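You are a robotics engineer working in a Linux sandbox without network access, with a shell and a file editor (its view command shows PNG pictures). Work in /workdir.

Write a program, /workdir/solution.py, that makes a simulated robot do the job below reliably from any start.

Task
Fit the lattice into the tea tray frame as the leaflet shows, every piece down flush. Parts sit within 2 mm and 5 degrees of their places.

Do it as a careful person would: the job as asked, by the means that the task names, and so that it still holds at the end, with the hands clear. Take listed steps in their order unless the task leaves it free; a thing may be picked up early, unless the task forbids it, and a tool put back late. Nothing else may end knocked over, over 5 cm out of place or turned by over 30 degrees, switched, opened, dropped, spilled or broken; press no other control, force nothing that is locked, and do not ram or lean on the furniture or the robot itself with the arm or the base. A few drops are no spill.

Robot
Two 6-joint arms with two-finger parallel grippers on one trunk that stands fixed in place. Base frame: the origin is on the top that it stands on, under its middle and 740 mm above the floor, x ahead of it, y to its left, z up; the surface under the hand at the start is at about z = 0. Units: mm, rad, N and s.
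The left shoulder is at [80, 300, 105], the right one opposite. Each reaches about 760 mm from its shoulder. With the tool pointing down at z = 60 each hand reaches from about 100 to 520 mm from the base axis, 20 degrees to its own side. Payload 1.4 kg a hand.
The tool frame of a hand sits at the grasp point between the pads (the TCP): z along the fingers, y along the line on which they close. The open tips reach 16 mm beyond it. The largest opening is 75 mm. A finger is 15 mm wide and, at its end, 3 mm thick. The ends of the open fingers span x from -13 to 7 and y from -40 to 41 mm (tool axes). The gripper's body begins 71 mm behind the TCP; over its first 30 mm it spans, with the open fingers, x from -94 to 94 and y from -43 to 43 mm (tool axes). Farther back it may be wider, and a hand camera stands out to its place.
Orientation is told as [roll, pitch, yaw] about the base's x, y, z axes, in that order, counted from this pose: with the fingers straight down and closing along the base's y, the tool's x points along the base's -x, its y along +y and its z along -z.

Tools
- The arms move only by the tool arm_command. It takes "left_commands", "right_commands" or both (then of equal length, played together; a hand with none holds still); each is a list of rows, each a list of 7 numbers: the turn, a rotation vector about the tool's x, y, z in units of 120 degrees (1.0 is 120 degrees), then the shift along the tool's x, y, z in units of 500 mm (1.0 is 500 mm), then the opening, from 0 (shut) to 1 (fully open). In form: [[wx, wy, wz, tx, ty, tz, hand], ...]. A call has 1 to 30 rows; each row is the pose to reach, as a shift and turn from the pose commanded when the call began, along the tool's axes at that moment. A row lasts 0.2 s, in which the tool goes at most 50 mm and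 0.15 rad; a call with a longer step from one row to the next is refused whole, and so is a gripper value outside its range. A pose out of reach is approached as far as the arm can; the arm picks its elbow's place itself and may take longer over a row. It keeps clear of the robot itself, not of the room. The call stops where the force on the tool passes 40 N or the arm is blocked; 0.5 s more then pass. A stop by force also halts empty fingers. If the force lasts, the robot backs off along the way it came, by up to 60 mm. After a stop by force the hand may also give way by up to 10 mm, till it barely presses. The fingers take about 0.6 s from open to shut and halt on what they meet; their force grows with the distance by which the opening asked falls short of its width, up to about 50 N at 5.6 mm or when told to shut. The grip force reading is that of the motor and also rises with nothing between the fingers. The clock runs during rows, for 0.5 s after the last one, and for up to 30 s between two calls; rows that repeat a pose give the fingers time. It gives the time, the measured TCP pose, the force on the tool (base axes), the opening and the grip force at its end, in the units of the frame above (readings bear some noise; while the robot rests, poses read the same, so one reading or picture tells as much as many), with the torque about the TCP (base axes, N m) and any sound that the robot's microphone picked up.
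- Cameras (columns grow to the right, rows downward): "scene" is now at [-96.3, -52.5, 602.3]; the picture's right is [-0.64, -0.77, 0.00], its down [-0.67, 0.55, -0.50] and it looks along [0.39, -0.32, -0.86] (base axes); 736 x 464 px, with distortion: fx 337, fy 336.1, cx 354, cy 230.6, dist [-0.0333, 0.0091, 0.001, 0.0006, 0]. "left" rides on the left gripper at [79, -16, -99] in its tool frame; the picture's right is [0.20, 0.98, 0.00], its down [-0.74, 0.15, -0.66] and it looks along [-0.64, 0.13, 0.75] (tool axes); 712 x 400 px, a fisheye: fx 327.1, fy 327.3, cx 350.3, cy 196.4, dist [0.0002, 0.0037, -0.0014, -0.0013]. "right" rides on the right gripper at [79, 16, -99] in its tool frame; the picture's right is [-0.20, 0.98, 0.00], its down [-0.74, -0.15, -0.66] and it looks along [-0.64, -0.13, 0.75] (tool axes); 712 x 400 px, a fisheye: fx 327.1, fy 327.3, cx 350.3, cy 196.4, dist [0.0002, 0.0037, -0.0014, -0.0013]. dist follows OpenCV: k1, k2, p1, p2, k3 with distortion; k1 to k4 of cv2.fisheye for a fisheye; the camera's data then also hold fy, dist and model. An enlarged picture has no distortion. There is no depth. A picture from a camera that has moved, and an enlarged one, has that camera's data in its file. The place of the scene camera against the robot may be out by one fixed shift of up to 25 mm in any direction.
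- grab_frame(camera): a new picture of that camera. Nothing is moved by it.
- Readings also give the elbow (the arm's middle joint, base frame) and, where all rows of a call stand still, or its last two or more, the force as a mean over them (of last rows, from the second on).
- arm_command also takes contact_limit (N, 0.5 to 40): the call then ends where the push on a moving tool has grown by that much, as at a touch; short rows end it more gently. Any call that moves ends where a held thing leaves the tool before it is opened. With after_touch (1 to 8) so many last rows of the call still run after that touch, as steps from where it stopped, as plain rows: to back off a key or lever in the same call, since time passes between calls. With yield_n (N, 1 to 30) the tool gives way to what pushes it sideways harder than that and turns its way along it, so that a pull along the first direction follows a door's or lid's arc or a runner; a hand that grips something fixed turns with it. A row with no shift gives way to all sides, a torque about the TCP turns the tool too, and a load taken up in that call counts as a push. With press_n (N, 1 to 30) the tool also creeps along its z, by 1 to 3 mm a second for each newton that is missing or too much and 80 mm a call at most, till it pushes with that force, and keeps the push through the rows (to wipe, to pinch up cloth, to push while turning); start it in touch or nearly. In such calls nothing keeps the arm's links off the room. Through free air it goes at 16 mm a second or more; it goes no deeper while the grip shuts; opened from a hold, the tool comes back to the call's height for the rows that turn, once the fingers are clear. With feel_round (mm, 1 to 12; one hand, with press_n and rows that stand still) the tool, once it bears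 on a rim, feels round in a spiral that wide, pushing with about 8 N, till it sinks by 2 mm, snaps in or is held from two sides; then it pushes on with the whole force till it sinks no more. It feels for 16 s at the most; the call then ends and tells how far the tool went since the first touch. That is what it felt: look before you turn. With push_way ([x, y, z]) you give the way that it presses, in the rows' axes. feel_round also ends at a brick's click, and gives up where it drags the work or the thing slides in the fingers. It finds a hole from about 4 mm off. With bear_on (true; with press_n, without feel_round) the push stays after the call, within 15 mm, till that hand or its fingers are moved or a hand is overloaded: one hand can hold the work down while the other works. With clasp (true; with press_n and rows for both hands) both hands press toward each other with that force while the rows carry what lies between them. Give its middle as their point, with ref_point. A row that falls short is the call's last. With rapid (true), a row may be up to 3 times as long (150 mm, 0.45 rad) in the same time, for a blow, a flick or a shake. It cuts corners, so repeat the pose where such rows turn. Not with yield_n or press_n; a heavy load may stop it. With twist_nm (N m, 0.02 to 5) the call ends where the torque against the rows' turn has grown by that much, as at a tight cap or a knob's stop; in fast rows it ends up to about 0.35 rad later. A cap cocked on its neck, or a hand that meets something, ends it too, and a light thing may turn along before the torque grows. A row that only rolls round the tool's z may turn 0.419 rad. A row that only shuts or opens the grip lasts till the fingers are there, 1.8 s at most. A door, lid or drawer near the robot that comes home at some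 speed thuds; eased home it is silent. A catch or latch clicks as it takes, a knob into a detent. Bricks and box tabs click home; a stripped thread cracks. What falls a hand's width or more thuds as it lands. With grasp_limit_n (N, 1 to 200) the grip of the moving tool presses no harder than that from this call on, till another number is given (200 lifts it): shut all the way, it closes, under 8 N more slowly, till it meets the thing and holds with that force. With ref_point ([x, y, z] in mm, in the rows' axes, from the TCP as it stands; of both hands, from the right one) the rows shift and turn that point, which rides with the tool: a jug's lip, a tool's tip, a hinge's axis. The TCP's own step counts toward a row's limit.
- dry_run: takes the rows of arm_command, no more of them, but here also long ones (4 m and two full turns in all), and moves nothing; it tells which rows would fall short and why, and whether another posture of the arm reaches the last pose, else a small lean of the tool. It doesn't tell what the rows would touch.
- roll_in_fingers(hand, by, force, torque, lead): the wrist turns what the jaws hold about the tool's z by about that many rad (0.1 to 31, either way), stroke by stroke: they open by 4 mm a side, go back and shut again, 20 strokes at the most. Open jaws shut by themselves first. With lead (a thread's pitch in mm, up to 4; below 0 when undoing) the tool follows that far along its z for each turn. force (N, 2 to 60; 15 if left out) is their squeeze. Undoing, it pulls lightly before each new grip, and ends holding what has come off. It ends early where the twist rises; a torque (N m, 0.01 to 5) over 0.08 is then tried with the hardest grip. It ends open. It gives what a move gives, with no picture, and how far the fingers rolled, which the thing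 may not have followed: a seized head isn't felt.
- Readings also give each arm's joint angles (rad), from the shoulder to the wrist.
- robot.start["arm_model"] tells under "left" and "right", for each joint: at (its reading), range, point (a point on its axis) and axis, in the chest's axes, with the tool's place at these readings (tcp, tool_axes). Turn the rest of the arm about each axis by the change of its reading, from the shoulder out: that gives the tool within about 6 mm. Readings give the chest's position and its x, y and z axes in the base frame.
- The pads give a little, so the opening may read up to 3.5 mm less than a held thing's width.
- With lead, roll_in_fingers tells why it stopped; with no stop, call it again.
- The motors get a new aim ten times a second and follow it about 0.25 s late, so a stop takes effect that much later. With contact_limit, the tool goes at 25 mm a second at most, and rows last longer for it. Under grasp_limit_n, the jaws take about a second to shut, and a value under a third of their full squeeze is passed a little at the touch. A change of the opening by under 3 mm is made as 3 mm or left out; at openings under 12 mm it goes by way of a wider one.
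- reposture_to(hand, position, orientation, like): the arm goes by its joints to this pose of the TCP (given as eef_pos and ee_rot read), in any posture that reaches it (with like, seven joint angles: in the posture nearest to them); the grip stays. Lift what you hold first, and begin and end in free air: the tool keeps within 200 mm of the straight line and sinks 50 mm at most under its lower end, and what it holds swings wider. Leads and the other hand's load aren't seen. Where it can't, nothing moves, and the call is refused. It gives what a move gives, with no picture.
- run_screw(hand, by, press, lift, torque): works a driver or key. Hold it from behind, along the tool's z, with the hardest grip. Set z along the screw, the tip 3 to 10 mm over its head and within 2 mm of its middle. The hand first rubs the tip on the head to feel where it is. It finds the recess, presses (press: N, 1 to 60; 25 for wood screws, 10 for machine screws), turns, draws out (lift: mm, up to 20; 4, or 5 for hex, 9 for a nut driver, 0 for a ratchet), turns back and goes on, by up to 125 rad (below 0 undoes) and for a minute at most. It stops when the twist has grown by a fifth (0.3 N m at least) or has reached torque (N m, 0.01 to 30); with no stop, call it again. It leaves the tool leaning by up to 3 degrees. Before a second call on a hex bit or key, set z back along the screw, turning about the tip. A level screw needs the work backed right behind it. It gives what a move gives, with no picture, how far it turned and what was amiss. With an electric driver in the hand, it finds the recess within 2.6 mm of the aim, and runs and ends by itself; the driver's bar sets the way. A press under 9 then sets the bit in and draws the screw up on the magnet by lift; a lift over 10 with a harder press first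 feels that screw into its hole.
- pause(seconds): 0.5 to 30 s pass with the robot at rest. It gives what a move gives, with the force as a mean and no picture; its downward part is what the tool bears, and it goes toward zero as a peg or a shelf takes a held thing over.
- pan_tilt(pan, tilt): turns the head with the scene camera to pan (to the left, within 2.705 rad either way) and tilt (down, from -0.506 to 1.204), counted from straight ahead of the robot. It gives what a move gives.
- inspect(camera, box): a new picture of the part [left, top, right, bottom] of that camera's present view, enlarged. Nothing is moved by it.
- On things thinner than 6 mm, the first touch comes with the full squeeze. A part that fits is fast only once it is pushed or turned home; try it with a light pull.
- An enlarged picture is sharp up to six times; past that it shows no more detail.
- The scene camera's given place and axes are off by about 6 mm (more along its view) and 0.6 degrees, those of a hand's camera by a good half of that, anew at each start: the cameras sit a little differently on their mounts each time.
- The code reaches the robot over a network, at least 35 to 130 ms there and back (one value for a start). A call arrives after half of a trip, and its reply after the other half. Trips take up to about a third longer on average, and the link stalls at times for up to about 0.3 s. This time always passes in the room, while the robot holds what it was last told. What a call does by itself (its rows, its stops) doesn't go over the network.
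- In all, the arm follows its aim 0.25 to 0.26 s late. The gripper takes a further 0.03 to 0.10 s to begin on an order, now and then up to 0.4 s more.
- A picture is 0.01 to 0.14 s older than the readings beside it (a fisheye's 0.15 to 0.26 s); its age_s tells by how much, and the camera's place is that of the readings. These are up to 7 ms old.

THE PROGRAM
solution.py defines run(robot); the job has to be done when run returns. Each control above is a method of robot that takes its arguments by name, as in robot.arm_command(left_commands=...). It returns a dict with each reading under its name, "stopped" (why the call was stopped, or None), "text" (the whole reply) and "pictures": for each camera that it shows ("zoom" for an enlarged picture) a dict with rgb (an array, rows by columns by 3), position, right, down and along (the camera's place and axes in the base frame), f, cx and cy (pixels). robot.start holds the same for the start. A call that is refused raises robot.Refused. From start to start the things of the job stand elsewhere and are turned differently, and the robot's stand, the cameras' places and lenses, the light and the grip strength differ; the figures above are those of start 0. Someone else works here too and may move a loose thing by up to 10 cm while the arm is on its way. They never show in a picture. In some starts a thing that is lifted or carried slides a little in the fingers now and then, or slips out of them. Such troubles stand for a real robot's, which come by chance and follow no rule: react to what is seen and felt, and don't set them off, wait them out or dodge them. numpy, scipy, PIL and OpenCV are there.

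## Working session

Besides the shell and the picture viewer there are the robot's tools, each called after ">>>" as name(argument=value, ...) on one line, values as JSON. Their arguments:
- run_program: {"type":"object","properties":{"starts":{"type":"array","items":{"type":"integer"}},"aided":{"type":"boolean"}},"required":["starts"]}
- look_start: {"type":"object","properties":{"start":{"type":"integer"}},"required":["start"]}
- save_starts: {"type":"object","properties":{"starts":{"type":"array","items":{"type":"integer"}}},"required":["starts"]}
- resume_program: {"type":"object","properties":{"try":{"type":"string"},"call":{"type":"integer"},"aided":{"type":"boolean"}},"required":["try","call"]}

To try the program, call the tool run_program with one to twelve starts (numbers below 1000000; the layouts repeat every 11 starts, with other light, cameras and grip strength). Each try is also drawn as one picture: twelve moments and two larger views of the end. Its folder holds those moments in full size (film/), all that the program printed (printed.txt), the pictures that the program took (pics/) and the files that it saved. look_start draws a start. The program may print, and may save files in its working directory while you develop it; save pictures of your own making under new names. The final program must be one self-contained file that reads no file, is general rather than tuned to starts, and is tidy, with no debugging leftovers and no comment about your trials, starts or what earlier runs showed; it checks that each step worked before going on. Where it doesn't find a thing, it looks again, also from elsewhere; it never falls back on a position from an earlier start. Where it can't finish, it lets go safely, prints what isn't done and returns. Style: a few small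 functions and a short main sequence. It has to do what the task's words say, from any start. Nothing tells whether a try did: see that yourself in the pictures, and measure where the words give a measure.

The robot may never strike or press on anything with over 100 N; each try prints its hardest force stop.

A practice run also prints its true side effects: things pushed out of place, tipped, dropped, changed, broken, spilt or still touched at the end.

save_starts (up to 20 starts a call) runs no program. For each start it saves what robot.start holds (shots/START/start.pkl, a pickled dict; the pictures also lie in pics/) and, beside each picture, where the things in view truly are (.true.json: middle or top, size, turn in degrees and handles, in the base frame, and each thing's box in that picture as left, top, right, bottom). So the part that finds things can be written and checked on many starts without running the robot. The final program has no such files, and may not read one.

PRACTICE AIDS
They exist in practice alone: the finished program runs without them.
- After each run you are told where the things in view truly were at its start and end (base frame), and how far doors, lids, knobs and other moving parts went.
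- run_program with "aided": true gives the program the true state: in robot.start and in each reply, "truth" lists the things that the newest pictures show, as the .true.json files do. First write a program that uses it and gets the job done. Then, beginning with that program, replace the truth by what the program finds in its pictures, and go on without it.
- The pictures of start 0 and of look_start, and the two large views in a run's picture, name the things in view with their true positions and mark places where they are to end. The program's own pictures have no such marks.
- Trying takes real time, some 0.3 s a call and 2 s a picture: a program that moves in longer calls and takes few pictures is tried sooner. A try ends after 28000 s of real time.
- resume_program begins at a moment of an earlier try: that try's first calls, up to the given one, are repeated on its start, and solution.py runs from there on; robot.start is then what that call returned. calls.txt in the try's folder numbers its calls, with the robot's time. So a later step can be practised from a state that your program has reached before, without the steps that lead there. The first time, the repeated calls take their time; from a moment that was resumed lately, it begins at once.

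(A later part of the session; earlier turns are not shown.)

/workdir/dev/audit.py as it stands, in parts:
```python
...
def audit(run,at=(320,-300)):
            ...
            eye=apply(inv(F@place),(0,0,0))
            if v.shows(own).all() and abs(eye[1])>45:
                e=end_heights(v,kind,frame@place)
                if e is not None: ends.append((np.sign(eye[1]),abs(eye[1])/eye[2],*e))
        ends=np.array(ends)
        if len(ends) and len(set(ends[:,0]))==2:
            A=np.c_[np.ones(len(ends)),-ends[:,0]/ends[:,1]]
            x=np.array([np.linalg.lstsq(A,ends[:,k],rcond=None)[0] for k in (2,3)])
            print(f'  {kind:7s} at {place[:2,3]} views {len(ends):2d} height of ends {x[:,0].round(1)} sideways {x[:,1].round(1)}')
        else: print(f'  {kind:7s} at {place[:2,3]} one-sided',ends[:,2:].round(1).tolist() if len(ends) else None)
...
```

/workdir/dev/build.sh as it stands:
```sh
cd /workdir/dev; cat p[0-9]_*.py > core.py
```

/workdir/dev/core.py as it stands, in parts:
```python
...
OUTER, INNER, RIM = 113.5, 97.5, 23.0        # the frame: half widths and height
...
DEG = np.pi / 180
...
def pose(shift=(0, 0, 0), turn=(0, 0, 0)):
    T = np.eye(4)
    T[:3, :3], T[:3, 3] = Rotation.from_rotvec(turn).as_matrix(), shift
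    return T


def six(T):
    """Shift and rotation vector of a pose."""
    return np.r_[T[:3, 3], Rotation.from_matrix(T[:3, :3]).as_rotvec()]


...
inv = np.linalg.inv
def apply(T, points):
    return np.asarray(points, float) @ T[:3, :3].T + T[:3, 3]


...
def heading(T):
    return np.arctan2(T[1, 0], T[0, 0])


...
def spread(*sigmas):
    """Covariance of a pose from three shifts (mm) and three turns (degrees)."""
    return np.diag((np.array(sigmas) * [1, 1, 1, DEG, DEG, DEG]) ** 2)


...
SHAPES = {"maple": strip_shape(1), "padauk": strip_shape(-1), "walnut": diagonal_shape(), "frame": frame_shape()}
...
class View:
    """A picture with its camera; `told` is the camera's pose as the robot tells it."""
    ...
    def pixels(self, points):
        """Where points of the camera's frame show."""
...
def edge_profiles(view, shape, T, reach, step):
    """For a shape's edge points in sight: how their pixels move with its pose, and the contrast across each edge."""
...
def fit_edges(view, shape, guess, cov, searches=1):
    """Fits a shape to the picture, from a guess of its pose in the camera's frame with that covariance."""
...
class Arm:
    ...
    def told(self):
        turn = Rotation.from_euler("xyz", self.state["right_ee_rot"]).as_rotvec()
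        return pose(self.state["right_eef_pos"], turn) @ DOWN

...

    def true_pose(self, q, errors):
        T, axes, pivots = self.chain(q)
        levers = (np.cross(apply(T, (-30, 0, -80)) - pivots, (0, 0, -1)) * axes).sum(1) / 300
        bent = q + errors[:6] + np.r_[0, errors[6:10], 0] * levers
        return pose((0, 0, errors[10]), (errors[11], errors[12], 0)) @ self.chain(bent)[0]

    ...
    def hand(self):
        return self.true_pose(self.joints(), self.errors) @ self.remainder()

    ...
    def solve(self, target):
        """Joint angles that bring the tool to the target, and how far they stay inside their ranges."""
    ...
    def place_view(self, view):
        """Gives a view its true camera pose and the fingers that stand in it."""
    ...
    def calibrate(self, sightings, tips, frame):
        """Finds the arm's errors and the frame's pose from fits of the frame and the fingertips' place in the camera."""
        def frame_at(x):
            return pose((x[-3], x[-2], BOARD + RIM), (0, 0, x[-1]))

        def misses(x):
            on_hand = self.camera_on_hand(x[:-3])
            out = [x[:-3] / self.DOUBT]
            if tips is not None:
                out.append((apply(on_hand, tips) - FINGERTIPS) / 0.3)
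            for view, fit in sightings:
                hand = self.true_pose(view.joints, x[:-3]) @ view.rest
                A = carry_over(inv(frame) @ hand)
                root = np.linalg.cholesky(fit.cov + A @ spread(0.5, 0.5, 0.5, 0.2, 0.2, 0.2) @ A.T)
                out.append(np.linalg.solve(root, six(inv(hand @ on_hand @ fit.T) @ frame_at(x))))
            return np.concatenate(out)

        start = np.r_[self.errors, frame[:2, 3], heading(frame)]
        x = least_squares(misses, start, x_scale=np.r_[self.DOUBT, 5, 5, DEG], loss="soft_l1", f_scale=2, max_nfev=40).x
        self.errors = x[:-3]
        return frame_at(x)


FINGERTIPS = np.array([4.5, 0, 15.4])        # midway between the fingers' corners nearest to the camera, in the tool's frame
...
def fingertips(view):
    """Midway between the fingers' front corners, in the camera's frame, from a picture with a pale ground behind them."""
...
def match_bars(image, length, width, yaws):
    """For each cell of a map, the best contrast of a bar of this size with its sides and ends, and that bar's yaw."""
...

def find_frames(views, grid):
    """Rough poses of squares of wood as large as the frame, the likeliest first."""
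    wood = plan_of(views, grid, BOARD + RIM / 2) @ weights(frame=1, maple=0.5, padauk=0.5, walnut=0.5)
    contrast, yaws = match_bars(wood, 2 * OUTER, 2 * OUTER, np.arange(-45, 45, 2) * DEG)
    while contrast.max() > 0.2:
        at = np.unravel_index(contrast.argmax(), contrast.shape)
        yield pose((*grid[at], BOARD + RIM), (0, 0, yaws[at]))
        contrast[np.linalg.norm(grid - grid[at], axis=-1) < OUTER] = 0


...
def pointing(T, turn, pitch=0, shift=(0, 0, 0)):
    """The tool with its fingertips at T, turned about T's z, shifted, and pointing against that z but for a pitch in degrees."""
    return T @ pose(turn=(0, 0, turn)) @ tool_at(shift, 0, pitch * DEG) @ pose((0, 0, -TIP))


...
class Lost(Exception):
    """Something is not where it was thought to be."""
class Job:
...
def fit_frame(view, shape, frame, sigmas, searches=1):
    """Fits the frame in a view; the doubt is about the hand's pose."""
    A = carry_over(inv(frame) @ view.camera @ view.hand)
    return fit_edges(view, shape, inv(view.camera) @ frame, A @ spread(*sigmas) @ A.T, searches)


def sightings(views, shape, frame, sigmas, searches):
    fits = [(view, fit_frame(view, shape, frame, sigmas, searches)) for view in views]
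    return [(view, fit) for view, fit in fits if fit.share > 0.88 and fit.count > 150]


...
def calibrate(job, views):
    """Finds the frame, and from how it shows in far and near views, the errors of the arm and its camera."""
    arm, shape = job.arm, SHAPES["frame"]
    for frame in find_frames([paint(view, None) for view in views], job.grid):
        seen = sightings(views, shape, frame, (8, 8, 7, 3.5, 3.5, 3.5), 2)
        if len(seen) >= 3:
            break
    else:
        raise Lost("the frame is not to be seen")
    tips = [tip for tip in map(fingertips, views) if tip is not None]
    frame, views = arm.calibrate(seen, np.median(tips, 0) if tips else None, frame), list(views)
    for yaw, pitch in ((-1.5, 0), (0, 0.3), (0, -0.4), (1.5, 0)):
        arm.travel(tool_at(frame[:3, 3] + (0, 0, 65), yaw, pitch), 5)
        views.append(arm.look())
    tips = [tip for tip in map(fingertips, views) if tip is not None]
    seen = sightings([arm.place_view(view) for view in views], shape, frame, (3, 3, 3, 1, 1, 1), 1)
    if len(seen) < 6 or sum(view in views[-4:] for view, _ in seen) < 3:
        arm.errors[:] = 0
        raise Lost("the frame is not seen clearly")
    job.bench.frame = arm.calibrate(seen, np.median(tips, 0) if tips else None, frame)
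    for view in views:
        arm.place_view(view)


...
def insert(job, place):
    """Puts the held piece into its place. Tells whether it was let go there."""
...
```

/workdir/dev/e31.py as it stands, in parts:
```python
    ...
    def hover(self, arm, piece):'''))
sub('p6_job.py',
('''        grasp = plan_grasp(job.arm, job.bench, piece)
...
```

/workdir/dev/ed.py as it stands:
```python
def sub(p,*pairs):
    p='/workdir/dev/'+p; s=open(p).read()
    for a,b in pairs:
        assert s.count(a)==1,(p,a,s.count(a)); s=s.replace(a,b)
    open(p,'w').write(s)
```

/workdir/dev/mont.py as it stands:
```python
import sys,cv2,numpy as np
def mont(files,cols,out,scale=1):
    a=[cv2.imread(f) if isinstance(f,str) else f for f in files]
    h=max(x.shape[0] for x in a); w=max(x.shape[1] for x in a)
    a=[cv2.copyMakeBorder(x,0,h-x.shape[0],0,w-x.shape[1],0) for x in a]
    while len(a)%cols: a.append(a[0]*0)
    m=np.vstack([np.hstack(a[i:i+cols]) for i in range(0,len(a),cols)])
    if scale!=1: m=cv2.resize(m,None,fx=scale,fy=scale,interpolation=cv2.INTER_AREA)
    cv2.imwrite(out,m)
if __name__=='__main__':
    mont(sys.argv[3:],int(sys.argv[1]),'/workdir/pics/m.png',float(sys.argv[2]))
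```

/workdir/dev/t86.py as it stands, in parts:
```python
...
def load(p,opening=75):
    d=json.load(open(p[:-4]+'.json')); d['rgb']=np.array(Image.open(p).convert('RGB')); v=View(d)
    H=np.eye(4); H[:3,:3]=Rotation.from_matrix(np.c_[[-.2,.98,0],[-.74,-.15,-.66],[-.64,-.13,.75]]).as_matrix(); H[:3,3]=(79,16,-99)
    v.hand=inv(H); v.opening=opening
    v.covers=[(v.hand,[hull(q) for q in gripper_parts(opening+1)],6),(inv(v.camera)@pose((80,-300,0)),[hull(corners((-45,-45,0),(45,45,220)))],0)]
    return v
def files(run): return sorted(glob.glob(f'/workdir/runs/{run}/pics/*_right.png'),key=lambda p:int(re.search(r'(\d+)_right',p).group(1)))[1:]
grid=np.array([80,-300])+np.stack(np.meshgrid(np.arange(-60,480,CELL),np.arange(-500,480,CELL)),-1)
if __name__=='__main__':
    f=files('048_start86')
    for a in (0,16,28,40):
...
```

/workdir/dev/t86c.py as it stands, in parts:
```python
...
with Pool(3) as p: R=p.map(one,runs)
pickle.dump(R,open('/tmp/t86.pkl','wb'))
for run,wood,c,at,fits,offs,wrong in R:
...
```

View /workdir/pics/m.png

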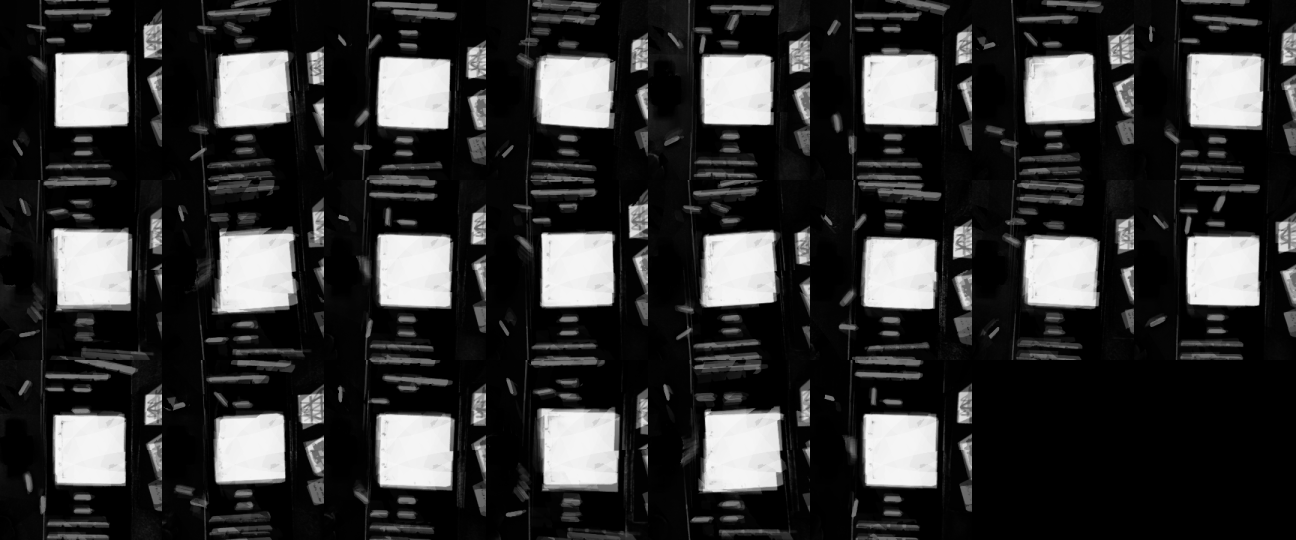

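```bash
cd /workdir/dev && cat > t86d.py <<'E'
from t86 import *
import pickle
R=pickle.load(open('/tmp/t86.pkl','rb'))
for run,wood,c,at,fits,offs,wrong in R:
    m=[match_bars(wood,s,s,np.arange(-45,45,2)*DEG) for s in 2*OUTER*np.array([.92,1,1.08,1.16,1.24])]
    b=max(m,key=lambda x:x[0].max()); k=np.unravel_index(b[0].argmax(),b[0].shape)
    good=np.array([o for o,(s,n) in zip(offs,fits) if s>.8 and n>150])
    print(run[4:],[round(float(x[0].max()),2) for x in m],grid[k],'mean off',good[:,:3].mean(0).round(0),'max turn',(abs(good[:,3:]).max(0)/DEG).round(1))
f=files('048_start86'); out=[]
for p in [f[k] for k in (3,7,8,9,10,25)]:
    v=load(p); x=fit_frame(v,SHAPES['frame'],pose((328,-274,32) if p!=f[25] else (360,-334,32)),(8,8,7,3.5,3.5,3.5),2)
    J,off,con,ok=edge_profiles(v,SHAPES['frame'],x.T,2,.25)
    px=v.pixels(apply(x.T,SHAPES['frame'].points[ok])); good=con[:,abs(off)<1].max(1)>7
    im=v.rgb[...,::-1].copy()
    for q,g in zip(px,good): cv2.circle(im,tuple(int(round(t)) for t in q),1,(0,255,0) if g else (0,0,255),-1)
    out.append(im)
from mont import mont
mont(out,3,'/workdir/pics/m.png',0.7)
E
python t86d.py
```

```text
start66 [0.17, 0.64, 0.9, 0.78, 0.69] [ 324. -302.] mean off [ 1. -2.  2.] max turn [1.4 1.2 1.5]
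start67 [0.18, 0.66, 0.81, 0.72, 0.63] [ 320. -304.] mean off [-1. -3.  1.] max turn [1.3 0.8 4.5]
start68 [0.16, 0.87, 0.84, 0.73, 0.65] [ 318. -290.] mean off [-2.  9. -1.] max turn [2.2 2.8 3.2]
start69 [0.18, 0.55, 0.76, 0.72, 0.64] [ 316. -300.] mean off [-6.  5.  2.] max turn [0.9 3.5 3.7]
start70 [0.28, 0.87, 0.81, 0.68, 0.62] [ 316. -302.] mean off [-3. -0. -8.] max turn [1.1 2.4 1.4]
start71 [0.15, 0.68, 0.84, 0.75, 0.67] [ 320. -308.] mean off [-2. -2.  3.] max turn [0.9 1.6 0.6]
start72 [0.56, 0.86, 0.76, 0.66, 0.58] [ 310. -306.] mean off [-5. -2. -5.] max turn [1.8 3.6 2.4]
start73 [0.14, 0.52, 0.88, 0.77, 0.68] [ 322. -298.] mean off [ 0.  1. -1.] max turn [1.4 0.8 2.2]
start74 [0.12, 0.3, 0.65, 0.79, 0.71] [ 322. -302.] mean off [ 4. -5. -1.] max turn [3.9 3.8 0.5]
start75 [0.14, 0.32, 0.59, 0.74, 0.7] [ 332. -296.] mean off [7. 2. 6.] max turn [4.2 3.8 3.9]
start87 [0.14, 0.64, 0.87, 0.75, 0.65] [ 318. -298.] mean off [-2.  2. -2.] max turn [0.9 1.1 2.6]
start77 [0.17, 0.68, 0.88, 0.77, 0.67] [ 322. -302.] mean off [ 1. -3. -2.] max turn [1.5 1.1 1.8]
start78 [0.17, 0.66, 0.82, 0.74, 0.64] [ 322. -304.] mean off [-0. -4.  3.] max turn [1.3 1.1 4.5]
start79 [0.15, 0.8, 0.82, 0.7, 0.65] [ 316. -288.] mean off [-3. 10.  0.] max turn [2.3 3.  2.5]
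start80 [0.17, 0.71, 0.82, 0.71, 0.64] [ 314. -296.] mean off [-5.  7. -1.] max turn [1.2 2.3 3.7]
start81 [0.2, 0.82, 0.84, 0.73, 0.64] [ 314. -304.] mean off [-4.  2.  1.] max turn [0.7 2.6 1.5]
start82 [0.18, 0.82, 0.82, 0.74, 0.65] [ 314. -308.] mean off [-1. -1. -4.] max turn [0.9 1.6 1. ]
start83 [0.49, 0.87, 0.76, 0.66, 0.59] [ 310. -306.] mean off [-5. -3. -2.] max turn [2.3 4.  2.5]
start84 [0.14, 0.44, 0.86, 0.77, 0.68] [ 322. -298.] mean off [-1.  3.  0.] max turn [1.3 1.2 3.3]
start85 [0.11, 0.24, 0.59, 0.79, 0.71] [ 324. -302.] mean off [ 6. -6.  1.] max turn [3.4 3.7 0.7]
start86 [0.15, 0.21, 0.57, 0.78, 0.73] [ 332. -298.] mean off [ 4.  4. 11.] max turn [3.6 3.3 3.3]
start98 [0.14, 0.66, 0.88, 0.76, 0.66] [ 318. -300.] mean off [-2.  0. -3.] max turn [1.5 1.6 2.2]
```

View /workdir/pics/m.png

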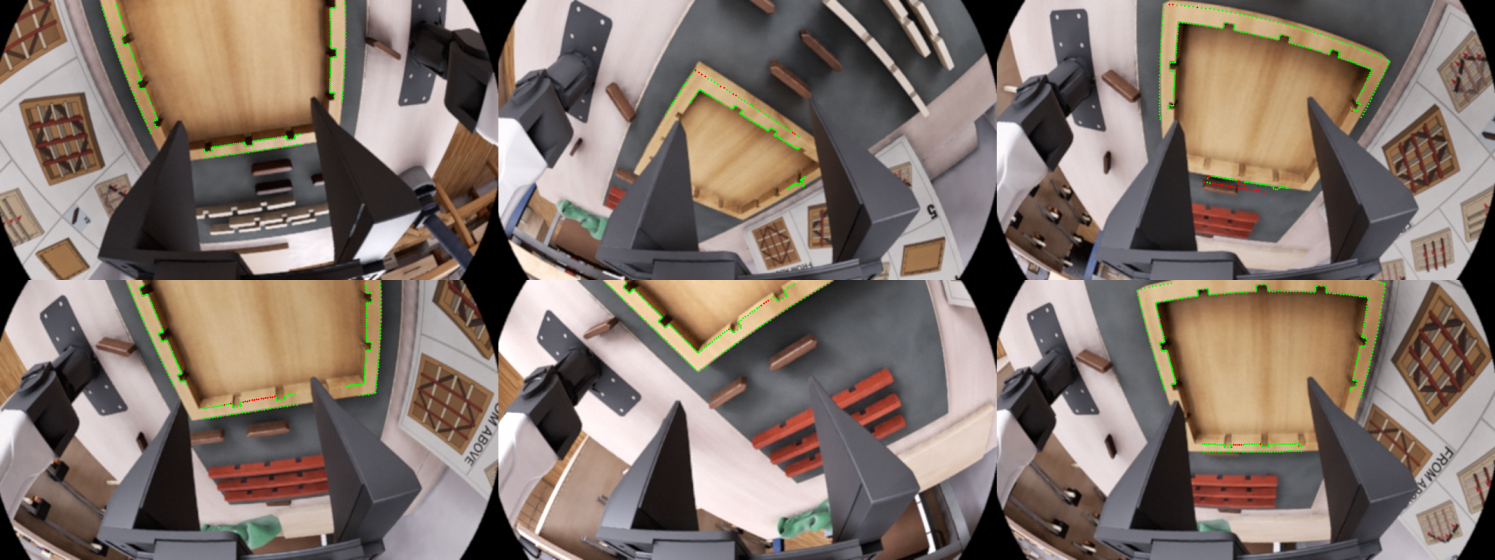

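>>> save_starts(starts=[68,69,72,74,75,79,83,85,86])

```text
shots/68: start.pkl, pics/000_scene.true.json, pics/000_right.true.json, pics/000_left.true.json
shots/69: start.pkl, pics/000_scene.true.json, pics/000_right.true.json, pics/000_left.true.json
shots/72: start.pkl, pics/000_scene.true.json, pics/000_right.true.json, pics/000_left.true.json
shots/74: start.pkl, pics/000_scene.true.json, pics/000_right.true.json, pics/000_left.true.json
shots/75: start.pkl, pics/000_scene.true.json, pics/000_right.true.json, pics/000_left.true.json
shots/79: start.pkl, pics/000_scene.true.json, pics/000_right.true.json, pics/000_left.true.json
shots/83: start.pkl, pics/000_scene.true.json, pics/000_right.true.json, pics/000_left.true.json
shots/85: start.pkl, pics/000_scene.true.json, pics/000_right.true.json, pics/000_left.true.json
shots/86: start.pkl, pics/000_scene.true.json, pics/000_right.true.json, pics/000_left.true.json
```

```bash
cd /workdir/dev && cp core.py core_v1.py && cat ed.py && python - <<'E'
from ed import sub
import glob
f=[p for p in sorted(glob.glob('p[1-6]_*.py')) if 'def find_frames' in open(p).read()][0]
sub(f,('''    """Rough poses of squares of wood as large as the frame, the likeliest first."""''',
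'''    """Rough poses of squares of wood like the frame, the likeliest first. Errors of the arm make it seem larger."""'''),
('''    contrast, yaws = match_bars(wood, 2 * OUTER, 2 * OUTER, np.arange(-45, 45, 2) * DEG)
''','''    matches = [match_bars(wood, size, size, np.arange(-45, 45, 2) * DEG) for size in 2 * OUTER * np.array([1, 1.08, 1.18])]
    contrast, yaws = max(matches, key=lambda match: match[0].max())
'''))
sub('p6_job.py',('fit.share > 0.88 and fit.count > 150','fit.share > 0.8 and fit.count > 140'),
('''    tips = [tip for tip in map(fingertips, views) if tip is not None]
    frame, views = arm.calibrate(seen, np.median(tips, 0) if tips else None, frame), list(views)
''','''    tips = [tip for tip in map(fingertips, views) if tip is not None]
    frame, views = arm.calibrate(seen, tips, frame), list(views)
'''),
('''    seen = sightings([arm.place_view(view) for view in views], shape, frame, (3, 3, 3, 1, 1, 1), 1)
    if len(seen) < 6 or sum(view in views[-4:] for view, _ in seen) < 3:
        arm.errors[:] = 0
        raise Lost("the frame is not seen clearly")
    job.bench.frame = arm.calibrate(seen, np.median(tips, 0) if tips else None, frame)
''','''    for sigmas, near in (((4, 4, 4, 1.5, 1.5, 1.5), 2), ((2, 2, 2, 0.7, 0.7, 0.7), 3)):
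        seen = sightings([arm.place_view(view) for view in views], shape, frame, sigmas, 1)
        if len(seen) < 2 * near or sum(view in views[-4:] for view, _ in seen) < near:
            arm.errors[:] = 0
            raise Lost("the frame is not seen clearly")
        frame = arm.calibrate(seen, tips, frame)
    job.bench.frame = frame
'''))
f=[p for p in sorted(glob.glob('p[1-6]_*.py')) if 'def true_pose' in open(p).read()][0]
sub(f,('''            if tips is not None:
                out.append((apply(on_hand, tips) - FINGERTIPS) / 0.3)''','''            if tips:
                out.append((apply(on_hand, np.median(tips, 0)) - FINGERTIPS) / 0.3)'''),
("from fits of the frame and the fingertips' place in the camera.","from fits of the frame and sightings of the fingertips."))
E
sh build.sh; grep -n "calibrate\|sightings" tracer.py
```

```text
def sub(p,*pairs):
    p='/workdir/dev/'+p; s=open(p).read()
    for a,b in pairs:
        assert s.count(a)==1,(p,a,s.count(a)); s=s.replace(a,b)
    open(p,'w').write(s)
72:    wrap('calibrate',cal)
73:    wrap('sightings',lambda r,v,*a:S.setdefault('si',[]).append(len(r)))
```

```bash
cd /workdir/dev && cat > tcal.py <<'E'
"""Replays saved sweeps through calibrate()."""
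import sys,glob,re,json,pickle,types,importlib,time
sys.path.insert(0,'/workdir/dev')
import numpy as np
from PIL import Image
from multiprocessing import Pool
def one(arg):
    mod,s,a,close=arg
    c=importlib.import_module(mod)
    run=glob.glob(f'/workdir/runs/04[78]_start{s}')[0]
    f=sorted(glob.glob(run+'/pics/*_right.png'),key=lambda p:int(re.search(r'(\d+)_right',p).group(1)))[1:]
    job=c.Job(types.SimpleNamespace(start=pickle.load(open(f'/workdir/shots/{s}/start.pkl','rb')))); arm=job.arm
    def load(p):
        d=json.load(open(p[:-4]+'.json')); d['rgb']=np.array(Image.open(p).convert('RGB')); v=c.View(d)
        e=arm.errors; arm.errors=0*e; v.joints=arm.solve(v.told@c.inv(arm.mount))[0]; arm.errors=e
        v.rest=np.eye(4); v.opening=75; return arm.place_view(v)
    views=[load(p) for p in f[a:a+12]]; it=iter(f[close:close+4])
    arm.travel=lambda *a:None; arm.look=lambda:load(next(it))
    log=[]; old=getattr(c,'_s',c.sightings); c._s=old
    def si(*a):
        r=old(*a); log.append(len(r)); si.last=r; return r
    c.sightings=si; t=time.process_time()
    try: c.calibrate(job,views)
    except c.Lost as e: return f'{mod:8s}{s} {a} {log} {e}'
    res=np.array([c.six(c.inv(job.bench.frame)@arm.place_view(v).camera@x.T) for v,x in si.last])
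    return f'{mod:8s}{s} {a} {log} frame {job.bench.frame[:2,3].round(1)} {c.heading(job.bench.frame)/c.DEG:.1f} worst miss {abs(res[:,:3]).max():.1f} mm {abs(res[:,3:]).max()/c.DEG:.1f} deg  joints {(arm.errors[:6]/c.DEG).round(1)} {time.process_time()-t:.0f}s'
jobs=[(m,s,0,12) for s in (68,69,72,74,75,79,83,85,86) for m in ('core_v1','core')]+[(m,86,a,12) for a in (16,28,40) for m in ('core',)]
with Pool(2) as p:
    for r in p.imap(one,jobs): print(r,flush=True)
E
python tcal.py
```

```text
core_v1 68 0 [8, 14] frame [ 321.8 -302.9] -0.6 worst miss 0.7 mm 0.2 deg  joints [ 0.  -0.2  0.4 -0.8  2.3  3.4] 8s
core    68 0 [8, 14, 14] frame [ 321.8 -302.9] -0.6 worst miss 0.7 mm 0.2 deg  joints [ 0.  -0.2  0.4 -0.8  2.3  3.4] 11s
core_v1 69 0 [7, 13] frame [ 322.5 -293.1] 0.6 worst miss 1.0 mm 0.4 deg  joints [ 0.4  0.2  0.5 -1.8 -0.4  4. ] 9s
core    69 0 [8, 13, 14] frame [ 322.5 -293.1] 0.6 worst miss 0.7 mm 0.2 deg  joints [ 0.4  0.2  0.5 -1.8 -0.4  4. ] 11s
core_v1 72 0 [8, 14] frame [ 329.4 -298.4] 0.5 worst miss 0.7 mm 0.3 deg  joints [ 0.2  0.2  0.3 -3.2 -0.8 -2.3] 9s
core    72 0 [8, 14, 14] frame [ 329.4 -298.4] 0.5 worst miss 0.6 mm 0.3 deg  joints [ 0.2  0.2  0.3 -3.2 -0.8 -2.3] 11s
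core_v1 74 0 [6, 14] frame [ 301.5 -296.6] 0.6 worst miss 1.2 mm 0.3 deg  joints [-0.  -0.1  0.7  3.1 -1.7 -0.4] 8s
core    74 0 [7, 14, 14] frame [ 301.5 -296.6] 0.6 worst miss 1.2 mm 0.3 deg  joints [-0.  -0.2  0.7  3.1 -1.7 -0.4] 13s
core_v1 75 0 [6, 14] frame [ 300.4 -301.9] -0.2 worst miss 1.3 mm 0.4 deg  joints [ 0.4  0.5  1.2  3.3  1.9 -2. ] 8s
core    75 0 [7, 14, 14] frame [ 300.5 -302. ] -0.2 worst miss 1.2 mm 0.4 deg  joints [ 0.4  0.4  1.2  3.3  1.9 -2. ] 12s
core_v1 79 0 [8, 14] frame [ 320.9 -301.2] -0.5 worst miss 0.7 mm 0.3 deg  joints [ 0.2 -0.1  0.2 -0.8  2.3  4.2] 9s
core    79 0 [9, 14, 14] frame [ 320.9 -301.2] -0.5 worst miss 0.7 mm 0.3 deg  joints [ 0.2 -0.1  0.2 -0.7  2.3  4.2] 11s
core_v1 83 0 [7, 12] frame [ 330.3 -297.9] 0.6 worst miss 0.9 mm 0.3 deg  joints [ 0.2  0.2  0.  -2.9 -0.8 -2.1] 9s
core    83 0 [7, 14, 14] frame [ 330. -298.] 0.5 worst miss 0.8 mm 0.3 deg  joints [ 0.2  0.3  0.1 -2.9 -0.8 -2.1] 11s
core_v1 85 0 [6, 13] frame [ 303.3 -297.7] 0.6 worst miss 0.6 mm 0.2 deg  joints [-0.  -0.1  0.3  3.4 -1.6 -0.9] 7s
core    85 0 [7, 13, 14] frame [ 303.3 -297.4] 0.6 worst miss 0.7 mm 0.2 deg  joints [ 0.  -0.1  0.3  3.5 -1.6 -0.9] 11s
core_v1 86 0 [3, 7] the frame is not seen clearly
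core    86 0 [7, 10] the frame is not seen clearly
core    86 16 [3, 11, 11] frame [ 339.3 -338.4] -0.3 worst miss 0.7 mm 0.2 deg  joints [ 0.3 -0.1  1.7  2.9  2.  -2.4] 10s
core    86 28 [5, 12, 12] frame [ 340.  -338.1] -0.2 worst miss 1.4 mm 0.4 deg  joints [ 0.3  0.2  1.1  3.3  1.9 -2.4] 10s
core    86 40 [6, 12, 12] frame [ 340.4 -337.3] -0.0 worst miss 1.9 mm 0.4 deg  joints [ 0.5  0.1  1.1  3.2  2.  -2.2] 10s
```

```bash
cd /workdir; python dev/audit.py 048_start84 048_start98 | awk '{ if ($0 ~ /one-sided/) print substr($0,1,110); else print }' | sed 's/height of ends/h/; s/sideways/s/; s/  */ /g'; cat > dev/surv.py <<'E'
import glob,re,json,sys
for r in sys.argv[1:]:
    calls=[l.split() for l in open(f'/workdir/runs/{r}/calls.txt') if 'grab_frame' in l]
    f=sorted(glob.glob(f'/workdir/runs/{r}/pics/*_right.json'),key=lambda p:int(re.search(r'(\d+)_right',p).group(1)))[1:]
    hi=[(p.split('/')[-1][:-11],c[1],json.load(open(p))['position'],c[0]) for p,c in zip(f,calls)]
    prev=False
    for i,(n,t,pos,c) in enumerate(hi):
        h=pos[2]>232
        if i and h and not prev and all(x[2][2]>225 for x in hi[i:i+8]): print(r,'survey at',n,t,'before:',' '.join(f'{x[0]}@{x[1]}' for x in hi[max(0,i-6):i]),'after:',' '.join(f'{x[0]}@{x[1]}' for x in hi[i+12:i+17]))
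        prev=h
E
python dev/surv.py 048_start78 048_start79 048_start82
```

```text
048_start84 28 views
 maple at [51. 0.] one-sided [[0.0, 0.0], [0.0, 0.0], [0.0, 0.0], [0.0, -1.0], [0.0, -0.5]]
 maple at [0. 0.] one-sided [[0.0, 0.0], [0.5, 0.0], [0.0, 0.0], [0.5, -0.5], [0.0, 0.0], [0.0, -0.5], [0.0
 maple at [-51. 0.] one-sided None
 padauk at [ 0. 51.] one-sided [[0.0, 0.0], [-0.5, 0.0], [-0.5, 0.0]]
 padauk at [0. 0.] views 6 h [-0.4 0. ] s [0.1 0. ]
 padauk at [ 0. -51.] one-sided [[0.0, 0.0], [0.0, 0.0], [0.0, 0.0], [0.5, 0.0], [0.0, -0.5]]
 walnut at [76.5 25.5] views 14 h [-0.6 -0.3] s [0. 0.]
 walnut at [ 76.5 -25.5] views 16 h [-0.3 -0.6] s [ 0.2 -0. ]
 walnut at [25.5 76.5] views 12 h [-0.8 -0.4] s [-0.1 0. ]
 walnut at [ 25.5 -76.5] views 12 h [-0.5 -0.6] s [0.5 0.6]
 walnut at [-76.5 25.5] views 10 h [-0.4 -0.3] s [0.2 0.2]
 walnut at [-76.5 -25.5] views 6 h [-0.7 -0.5] s [-0.2 -0.2]
 walnut at [-25.5 76.5] views 13 h [-0.8 -0.8] s [0.1 0.1]
 walnut at [-25.5 -76.5] views 10 h [-0.5 -0.6] s [-0.3 -0.2]
048_start98 28 views
 maple at [51. 0.] one-sided [[0.0, 0.5], [0.5, 0.5], [-0.5, 0.5], [0.5, -0.5], [1.0, -1.5]]
 maple at [0. 0.] one-sided None
 maple at [-51. 0.] one-sided None
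 padauk at [ 0. 51.] one-sided [[-0.5, 0.0], [-0.5, 0.0], [-0.5, 0.0]]
 padauk at [0. 0.] views 6 h [-0.2 0. ] s [-0.1 0. ]
 padauk at [ 0. -51.] one-sided [[0.0, 0.0], [0.0, -0.5], [0.0, -0.5], [-0.5, 0.0], [0.0, -1.0]]
 walnut at [76.5 25.5] views 15 h [ 0. -0.8] s [-0. -0.6]
 walnut at [ 76.5 -25.5] views 15 h [-0.1 -0.3] s [0.9 1. ]
 walnut at [25.5 76.5] views 13 h [-0.9 -0.4] s [-0. -0.8]
 walnut at [ 25.5 -76.5] views 12 h [-0.6 -0.9] s [0.7 1.1]
 walnut at [-76.5 25.5] views 10 h [-0.3 -0.4] s [0.4 0.4]
 walnut at [-76.5 -25.5] views 7 h [-0.4 -0.9] s [-0.1 -0.4]
 walnut at [-25.5 76.5] views 11 h [-0.2 -0.5] s [0.6 0.5]
 walnut at [-25.5 -76.5] views 9 h [-0.3 -0.5] s [-0.4 -0.5]
048_start78 survey at 069 96.5 before: 040@42.5 042@46.0 046@66.0 048@69.1 053@76.5 067@92.8 after: 102@151.5 107@156.4 126@180.3 128@183.4 133@190.6
048_start79 survey at 232 326.2 before: 169@226.0 172@232.9 183@247.7 189@252.6 225@316.6 227@319.2 after: 261@370.4 263@373.0 266@376.0 274@385.0 277@386.5
048_start82 survey at 515 662.0 before: 468@604.8 475@616.3 478@621.5 482@624.8 508@652.6 510@655.6 after: 544@703.7 546@706.7 550@711.2 553@715.3 562@725.9
```

```bash
cd /workdir && a=runs/048_start78/pics; b=runs/048_start79/pics; c=runs/048_start82/pics; python dev/mont.py 3 0.65 $a/053_right.png $a/067_right.png $a/102_right.png $b/189_right.png $b/225_right.png $b/227_right.png $c/482_right.png $c/508_right.png $c/510_right.png; awk '$2>76 && $2<97' runs/048_start78/calls.txt | tr '\n' ';'; echo; awk '$2>120 && $2<157' runs/048_start78/calls.txt | tr '\n' ';'; echo; awk '$2>624 && $2<653' runs/048_start82/calls.txt | tr '\n' ';'
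```

```text
44 76.4 s arm_command;45 76.5 s grab_frame;46 77.8 s dry_run;47 79.4 s arm_command;48 80.3 s arm_command;49 81.3 s arm_command;50 82.6 s arm_command;51 83.6 s arm_command;52 84.9 s arm_command;53 86.3 s arm_command;54 89.6 s arm_command;55 92.8 s arm_command;56 92.8 s grab_frame;57 96.4 s arm_command;58 96.5 s grab_frame;
82 142.9 s arm_command;83 147.3 s arm_command;84 151.4 s arm_command;85 151.5 s grab_frame;86 153.1 s arm_command;87 154.3 s arm_command;88 155.4 s arm_command;89 156.4 s arm_command;90 156.4 s grab_frame;
436 624.7 s arm_command;437 624.8 s grab_frame;438 625.9 s arm_command;439 626.9 s arm_command;440 627.8 s arm_command;441 629.4 s arm_command;442 630.4 s arm_command;443 631.5 s arm_command;444 632.7 s arm_command;445 633.7 s arm_command;446 634.7 s arm_command;447 636.2 s arm_command;448 637.2 s arm_command;449 638.4 s arm_command;450 639.3 s arm_command;451 640.3 s arm_command;452 641.3 s arm_command;453 642.2 s arm_command;454 643.2 s arm_command;455 644.2 s arm_command;456 645.1 s arm_command;457 647.1 s arm_command;458 648.7 s arm_command;459 650.0 s arm_command;460 650.1 s dry_run;461 652.5 s arm_command;462 652.6 s grab_frame;
```

View /workdir/pics/m.png

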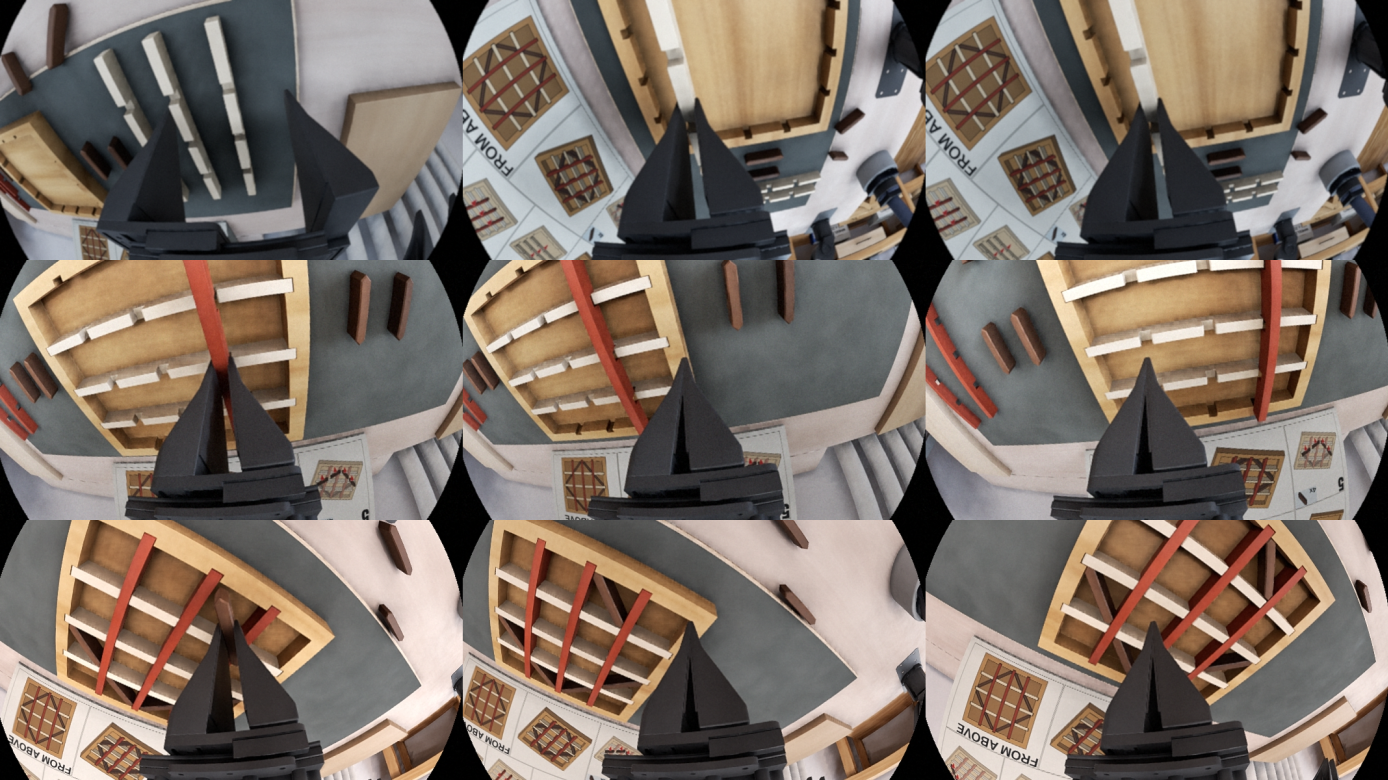

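>>> save_starts(starts=[78])

```text
shots/78: start.pkl, pics/000_scene.true.json, pics/000_right.true.json, pics/000_left.true.json
```

```bash
cd /workdir/dev && cat > t78.py <<'E'
import sys,glob,re,json,pickle,types
sys.path.insert(0,'/workdir/dev')
from core import *
from PIL import Image
s=78; run='/workdir/runs/048_start78'
f=sorted(glob.glob(run+'/pics/*_right.png'),key=lambda p:int(re.search(r'(\d+)_right',p).group(1)))[1:]
job=Job(types.SimpleNamespace(start=pickle.load(open(f'/workdir/shots/{s}/start.pkl','rb')))); arm=job.arm
def load(p,op=75):
    d=json.load(open(p[:-4]+'.json')); d['rgb']=np.array(Image.open(p).convert('RGB')); v=View(d)
    e=arm.errors; arm.errors=0*e; v.joints=arm.solve(v.told@inv(arm.mount))[0]; arm.errors=e
    v.rest=np.eye(4); v.opening=op; return arm.place_view(v)
views=[load(p) for p in f[:12]]; it=iter(f[12:16]); arm.travel=lambda *a:None; arm.look=lambda:load(next(it))
calibrate(job,views)
out=[]
for n in ('067','102','107'):
    v=load(f'{run}/pics/{n}_right.png',8)
    for name,sig in (('narrow',(2,.4,.6,.4,.3,.3)),('wide',(3,.4,1,.4,4,.3))):
      for off in (10,-10):
        G=inv(pointing(pose((off,0,9-13)),0))
        x=fit_edges(v,SHAPES['maple'],v.hand@G,spread(*sig))
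        d=six(inv(G)@inv(v.hand)@x.T)
        print(n,name,off,round(x.share,2),x.count,d[:3].round(1),(d[3:]/DEG).round(1))
E
python t78.py
```

```text
067 narrow 10 0.39 142 [ 0.4 -0.1  0. ] [-0.1  0.   0.2]
067 narrow -10 0.63 129 [ 0.6  0.  -0.1] [-0.   0.   0.2]
067 wide 10 0.49 140 [ 0.5  0.1 -0.2] [-0.1  3.6  0.1]
067 wide -10 0.81 131 [ 0.1  0.2 -0.6] [-0.1  3.   0.1]
102 narrow 10 0.37 142 [ 0.9 -0.   0. ] [-0.1  0.   0.2]
102 narrow -10 0.64 129 [ 0.6  0.  -0.1] [-0.1  0.   0.2]
102 wide 10 0.47 139 [ 0.8  0.1 -0.2] [-0.2  3.4  0.1]
102 wide -10 0.79 130 [ 0.1  0.2 -0.5] [-0.2  2.8  0.1]
107 narrow 10 0.45 140 [ 0.5 -0.   0. ] [-0.   0.   0.2]
107 narrow -10 0.67 129 [ 0.6  0.  -0. ] [-0.   0.   0.3]
107 wide 10 0.54 140 [ 1.9  0.1 -0. ] [-0.1  3.6  0.1]
107 wide -10 0.85 131 [-0.1  0.2 -0.5] [-0.2  3.4  0.1]
```

```bash
cd /workdir/dev && cat > t78b.py <<'E'
import sys,glob,re,json,pickle,types
sys.path.insert(0,'/workdir/dev')
from core import *
from PIL import Image
from multiprocessing import Pool
def one(s):
    run=glob.glob(f'/workdir/runs/04[78]_start{s}')[0]
    f=sorted(glob.glob(run+'/pics/*_right.png'),key=lambda p:int(re.search(r'(\d+)_right',p).group(1)))[1:]
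    job=Job(types.SimpleNamespace(start=pickle.load(open(f'/workdir/shots/{s}/start.pkl','rb')))); arm=job.arm
    def load(p,op=75):
        d=json.load(open(p[:-4]+'.json')); d['rgb']=np.array(Image.open(p).convert('RGB')); v=View(d)
        e=arm.errors; arm.errors=0*e; v.joints=arm.solve(v.told@inv(arm.mount))[0]; arm.errors=e
        v.rest=np.eye(4); v.opening=op; return arm.place_view(v)
    views=[load(p) for p in f[:12]]; it=iter(f[12:16]); arm.travel=lambda *a:None; arm.look=lambda:load(next(it))
    calibrate(job,views); out=[]; k=0
    for p in f[16:75]:
        v=load(p,8); H=v.camera@v.hand
        if not(108<H[2,3]<128 and np.linalg.norm(H[:2,3]-job.bench.frame[:2,3])<75): continue
        best=None
        for kind in ('maple','padauk'):
          for off,dep in product((10,-10,25.5,-25.5),(13,10)):
            G=inv(pointing(pose((off,0,9-dep)),0)); x=fit_edges(v,SHAPES[kind],v.hand@G,spread(3,.4,1,.4,2,.3))
            if best is None or x.share>best[0].share: best=(x,kind,G)
        x,kind,G=best; T=inv(v.hand)@x.T
        if x.share<.6: continue
        line=f'{s} {p[-13:-10]} {kind:6s} share {x.share:.2f} tilt {six(inv(G)@T)[4]/DEG:4.1f} |'
        for d in (4,-4,10,-10,24,-24):
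            P=pose((0,0,10)); g=P@pose(turn=(0,d*DEG,0))@inv(P)@T
            n=fit_edges(v,SHAPES[kind],v.hand@g,spread(2,.4,.6,.4,.3,.3))
            w=fit_edges(v,SHAPES[kind],v.hand@g,spread(2,.4,2,.4,10,.3),3)
            line+=f' {n.share:.2f}/{w.share:.2f}({six(inv(x.T)@w.T)[4]/DEG:3.0f})'
        out.append(line.replace('0.','.'))
    return '\n'.join(out)
with Pool(2) as p:
    for r in p.imap(one,(78,79,74,83)): print(r,flush=True)
E
time python t78b.py
```

```text
78 067 maple  share .85 tilt  3.4 | .69/.83(  1) .64/.83(  0) .29/.82(  1) .39/.83(  0) .18/.83(  2) .35/.78( -1)
78 102 maple  share .81 tilt  3.4 | .69/.80(  1) .59/.81(  0) .30/.80(  2) .43/.82(  0) .16/.80(  2) .35/.76( -1)
78 146 padauk share .79 tilt -.7 | .66/.70(  0) .69/.71( -1) .48/.70(  1) .40/.74( -1) .35/.72(  3) .26/.68( -3)
78 185 maple  share .88 tilt -.4 | .76/.87( -0) .75/.85( -1) .42/.87(  1) .49/.85( -2) .23/.88(  2) .24/.84( -3)
78 222 padauk share .86 tilt -.8 | .69/.83( -0) .74/.85( -1) .40/.83(  1) .55/.82( -2) .15/.82(  3) .23/.77( -4)
78 261 padauk share .87 tilt -1.2 | .76/.86( -0) .79/.86( -1) .39/.88(  0) .61/.86( -2) .22/.87(  2) .24/.77( -5)
78 303 padauk share .88 tilt -.4 | .72/.87( -0) .81/.87( -1) .39/.87(  0) .66/.86( -2) .24/.76(  4) .26/.82( -4)
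79 065 padauk share .87 tilt  .7 | .72/.86(  1) .63/.84(  0) .56/.81(  2) .45/.82( -0) .30/.78(  5) .39/.58( -4)
79 106 maple  share .91 tilt  2.1 | .77/.89(  0) .72/.89(  0) .47/.90(  0) .53/.89(  0) .19/.77(  4) .36/.77( -3)
79 144 maple  share .89 tilt  1.0 | .68/.88(  0) .80/.88( -0) .45/.89(  1) .43/.89( -1) .25/.88(  2) .39/.91( -1)
79 183 padauk share .83 tilt  .8 | .73/.84(  2) .60/.84(  1) .67/.84(  3) .34/.83(  0) .17/.71(  5) .28/.51( -5)
79 277 padauk share .83 tilt -.1 | .69/.84(  2) .63/.81(  1) .76/.81(  3) .44/.84( -0) .17/.76(  5) .27/.55( -5)
79 325 padauk share .85 tilt  .9 | .80/.85(  1) .74/.85(  0) .69/.85(  2) .44/.84( -0) .27/.83(  5) .24/.68( -3)
79 359 padauk share .86 tilt  1.4 | .67/.82(  1) .76/.80(  1) .49/.80(  2) .48/.80(  0) .37/.68(  5) .21/.68( -4)
74 067 maple  share .90 tilt  .2 | .78/.89( -0) .71/.89( -1) .39/.90(  0) .47/.88( -1) .23/.88(  2) .29/.88( -2)
74 110 maple  share .84 tilt -.7 | .63/.84(  0) .67/.84( -0) .37/.84(  1) .52/.84( -1) .20/.81(  2) .29/.83( -2)
74 151 maple  share .83 tilt -.3 | .66/.83(  0) .69/.83( -0) .35/.83(  1) .57/.82( -1) .16/.80(  2) .25/.78( -2)
74 191 padauk share .85 tilt -.9 | .73/.85( -0) .83/.83( -1) .43/.85(  0) .47/.84( -1) .23/.85(  2) .25/.78( -3)
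74 227 padauk share .83 tilt -1.2 | .72/.82( -0) .78/.83( -1) .40/.81(  0) .43/.83( -1) .17/.82(  2) .22/.77( -3)
74 261 padauk share .79 tilt -.6 | .63/.77( -0) .72/.79( -1) .34/.77(  0) .60/.79( -2) .11/.78(  2) .28/.68( -4)
83 067 maple  share .82 tilt  2.4 | .62/.81(  0) .64/.81(  0) .48/.80(  1) .63/.81(  0) .21/.75(  2) .33/.80( -2)
83 113 maple  share .78 tilt  1.7 | .61/.78(  0) .66/.78(  0) .34/.77(  0) .60/.78( -1) .30/.71(  3) .29/.81( -2)
83 157 maple  share .78 tilt  1.9 | .60/.77(  0) .67/.77(  0) .40/.75(  1) .54/.78(  0) .20/.69(  3) .34/.76( -2)
83 196 padauk share .95 tilt  2.1 | .85/.95(  1) .79/.95( -0) .56/.95(  2) .67/.96( -1) .34/.76(  7) .31/.89( -3)
83 232 padauk share .92 tilt  1.4 | .84/.92(  0) .81/.93( -1) .58/.92(  1) .63/.92( -1) .37/.78(  5) .30/.92( -3)
83 268 padauk share .95 tilt  1.2 | .86/.94(  0) .87/.93( -0) .50/.95(  1) .63/.89( -1) .35/.90(  4) .37/.87( -3)
real	1m3.851s
user	2m5.420s
sys	0m0.632s
```

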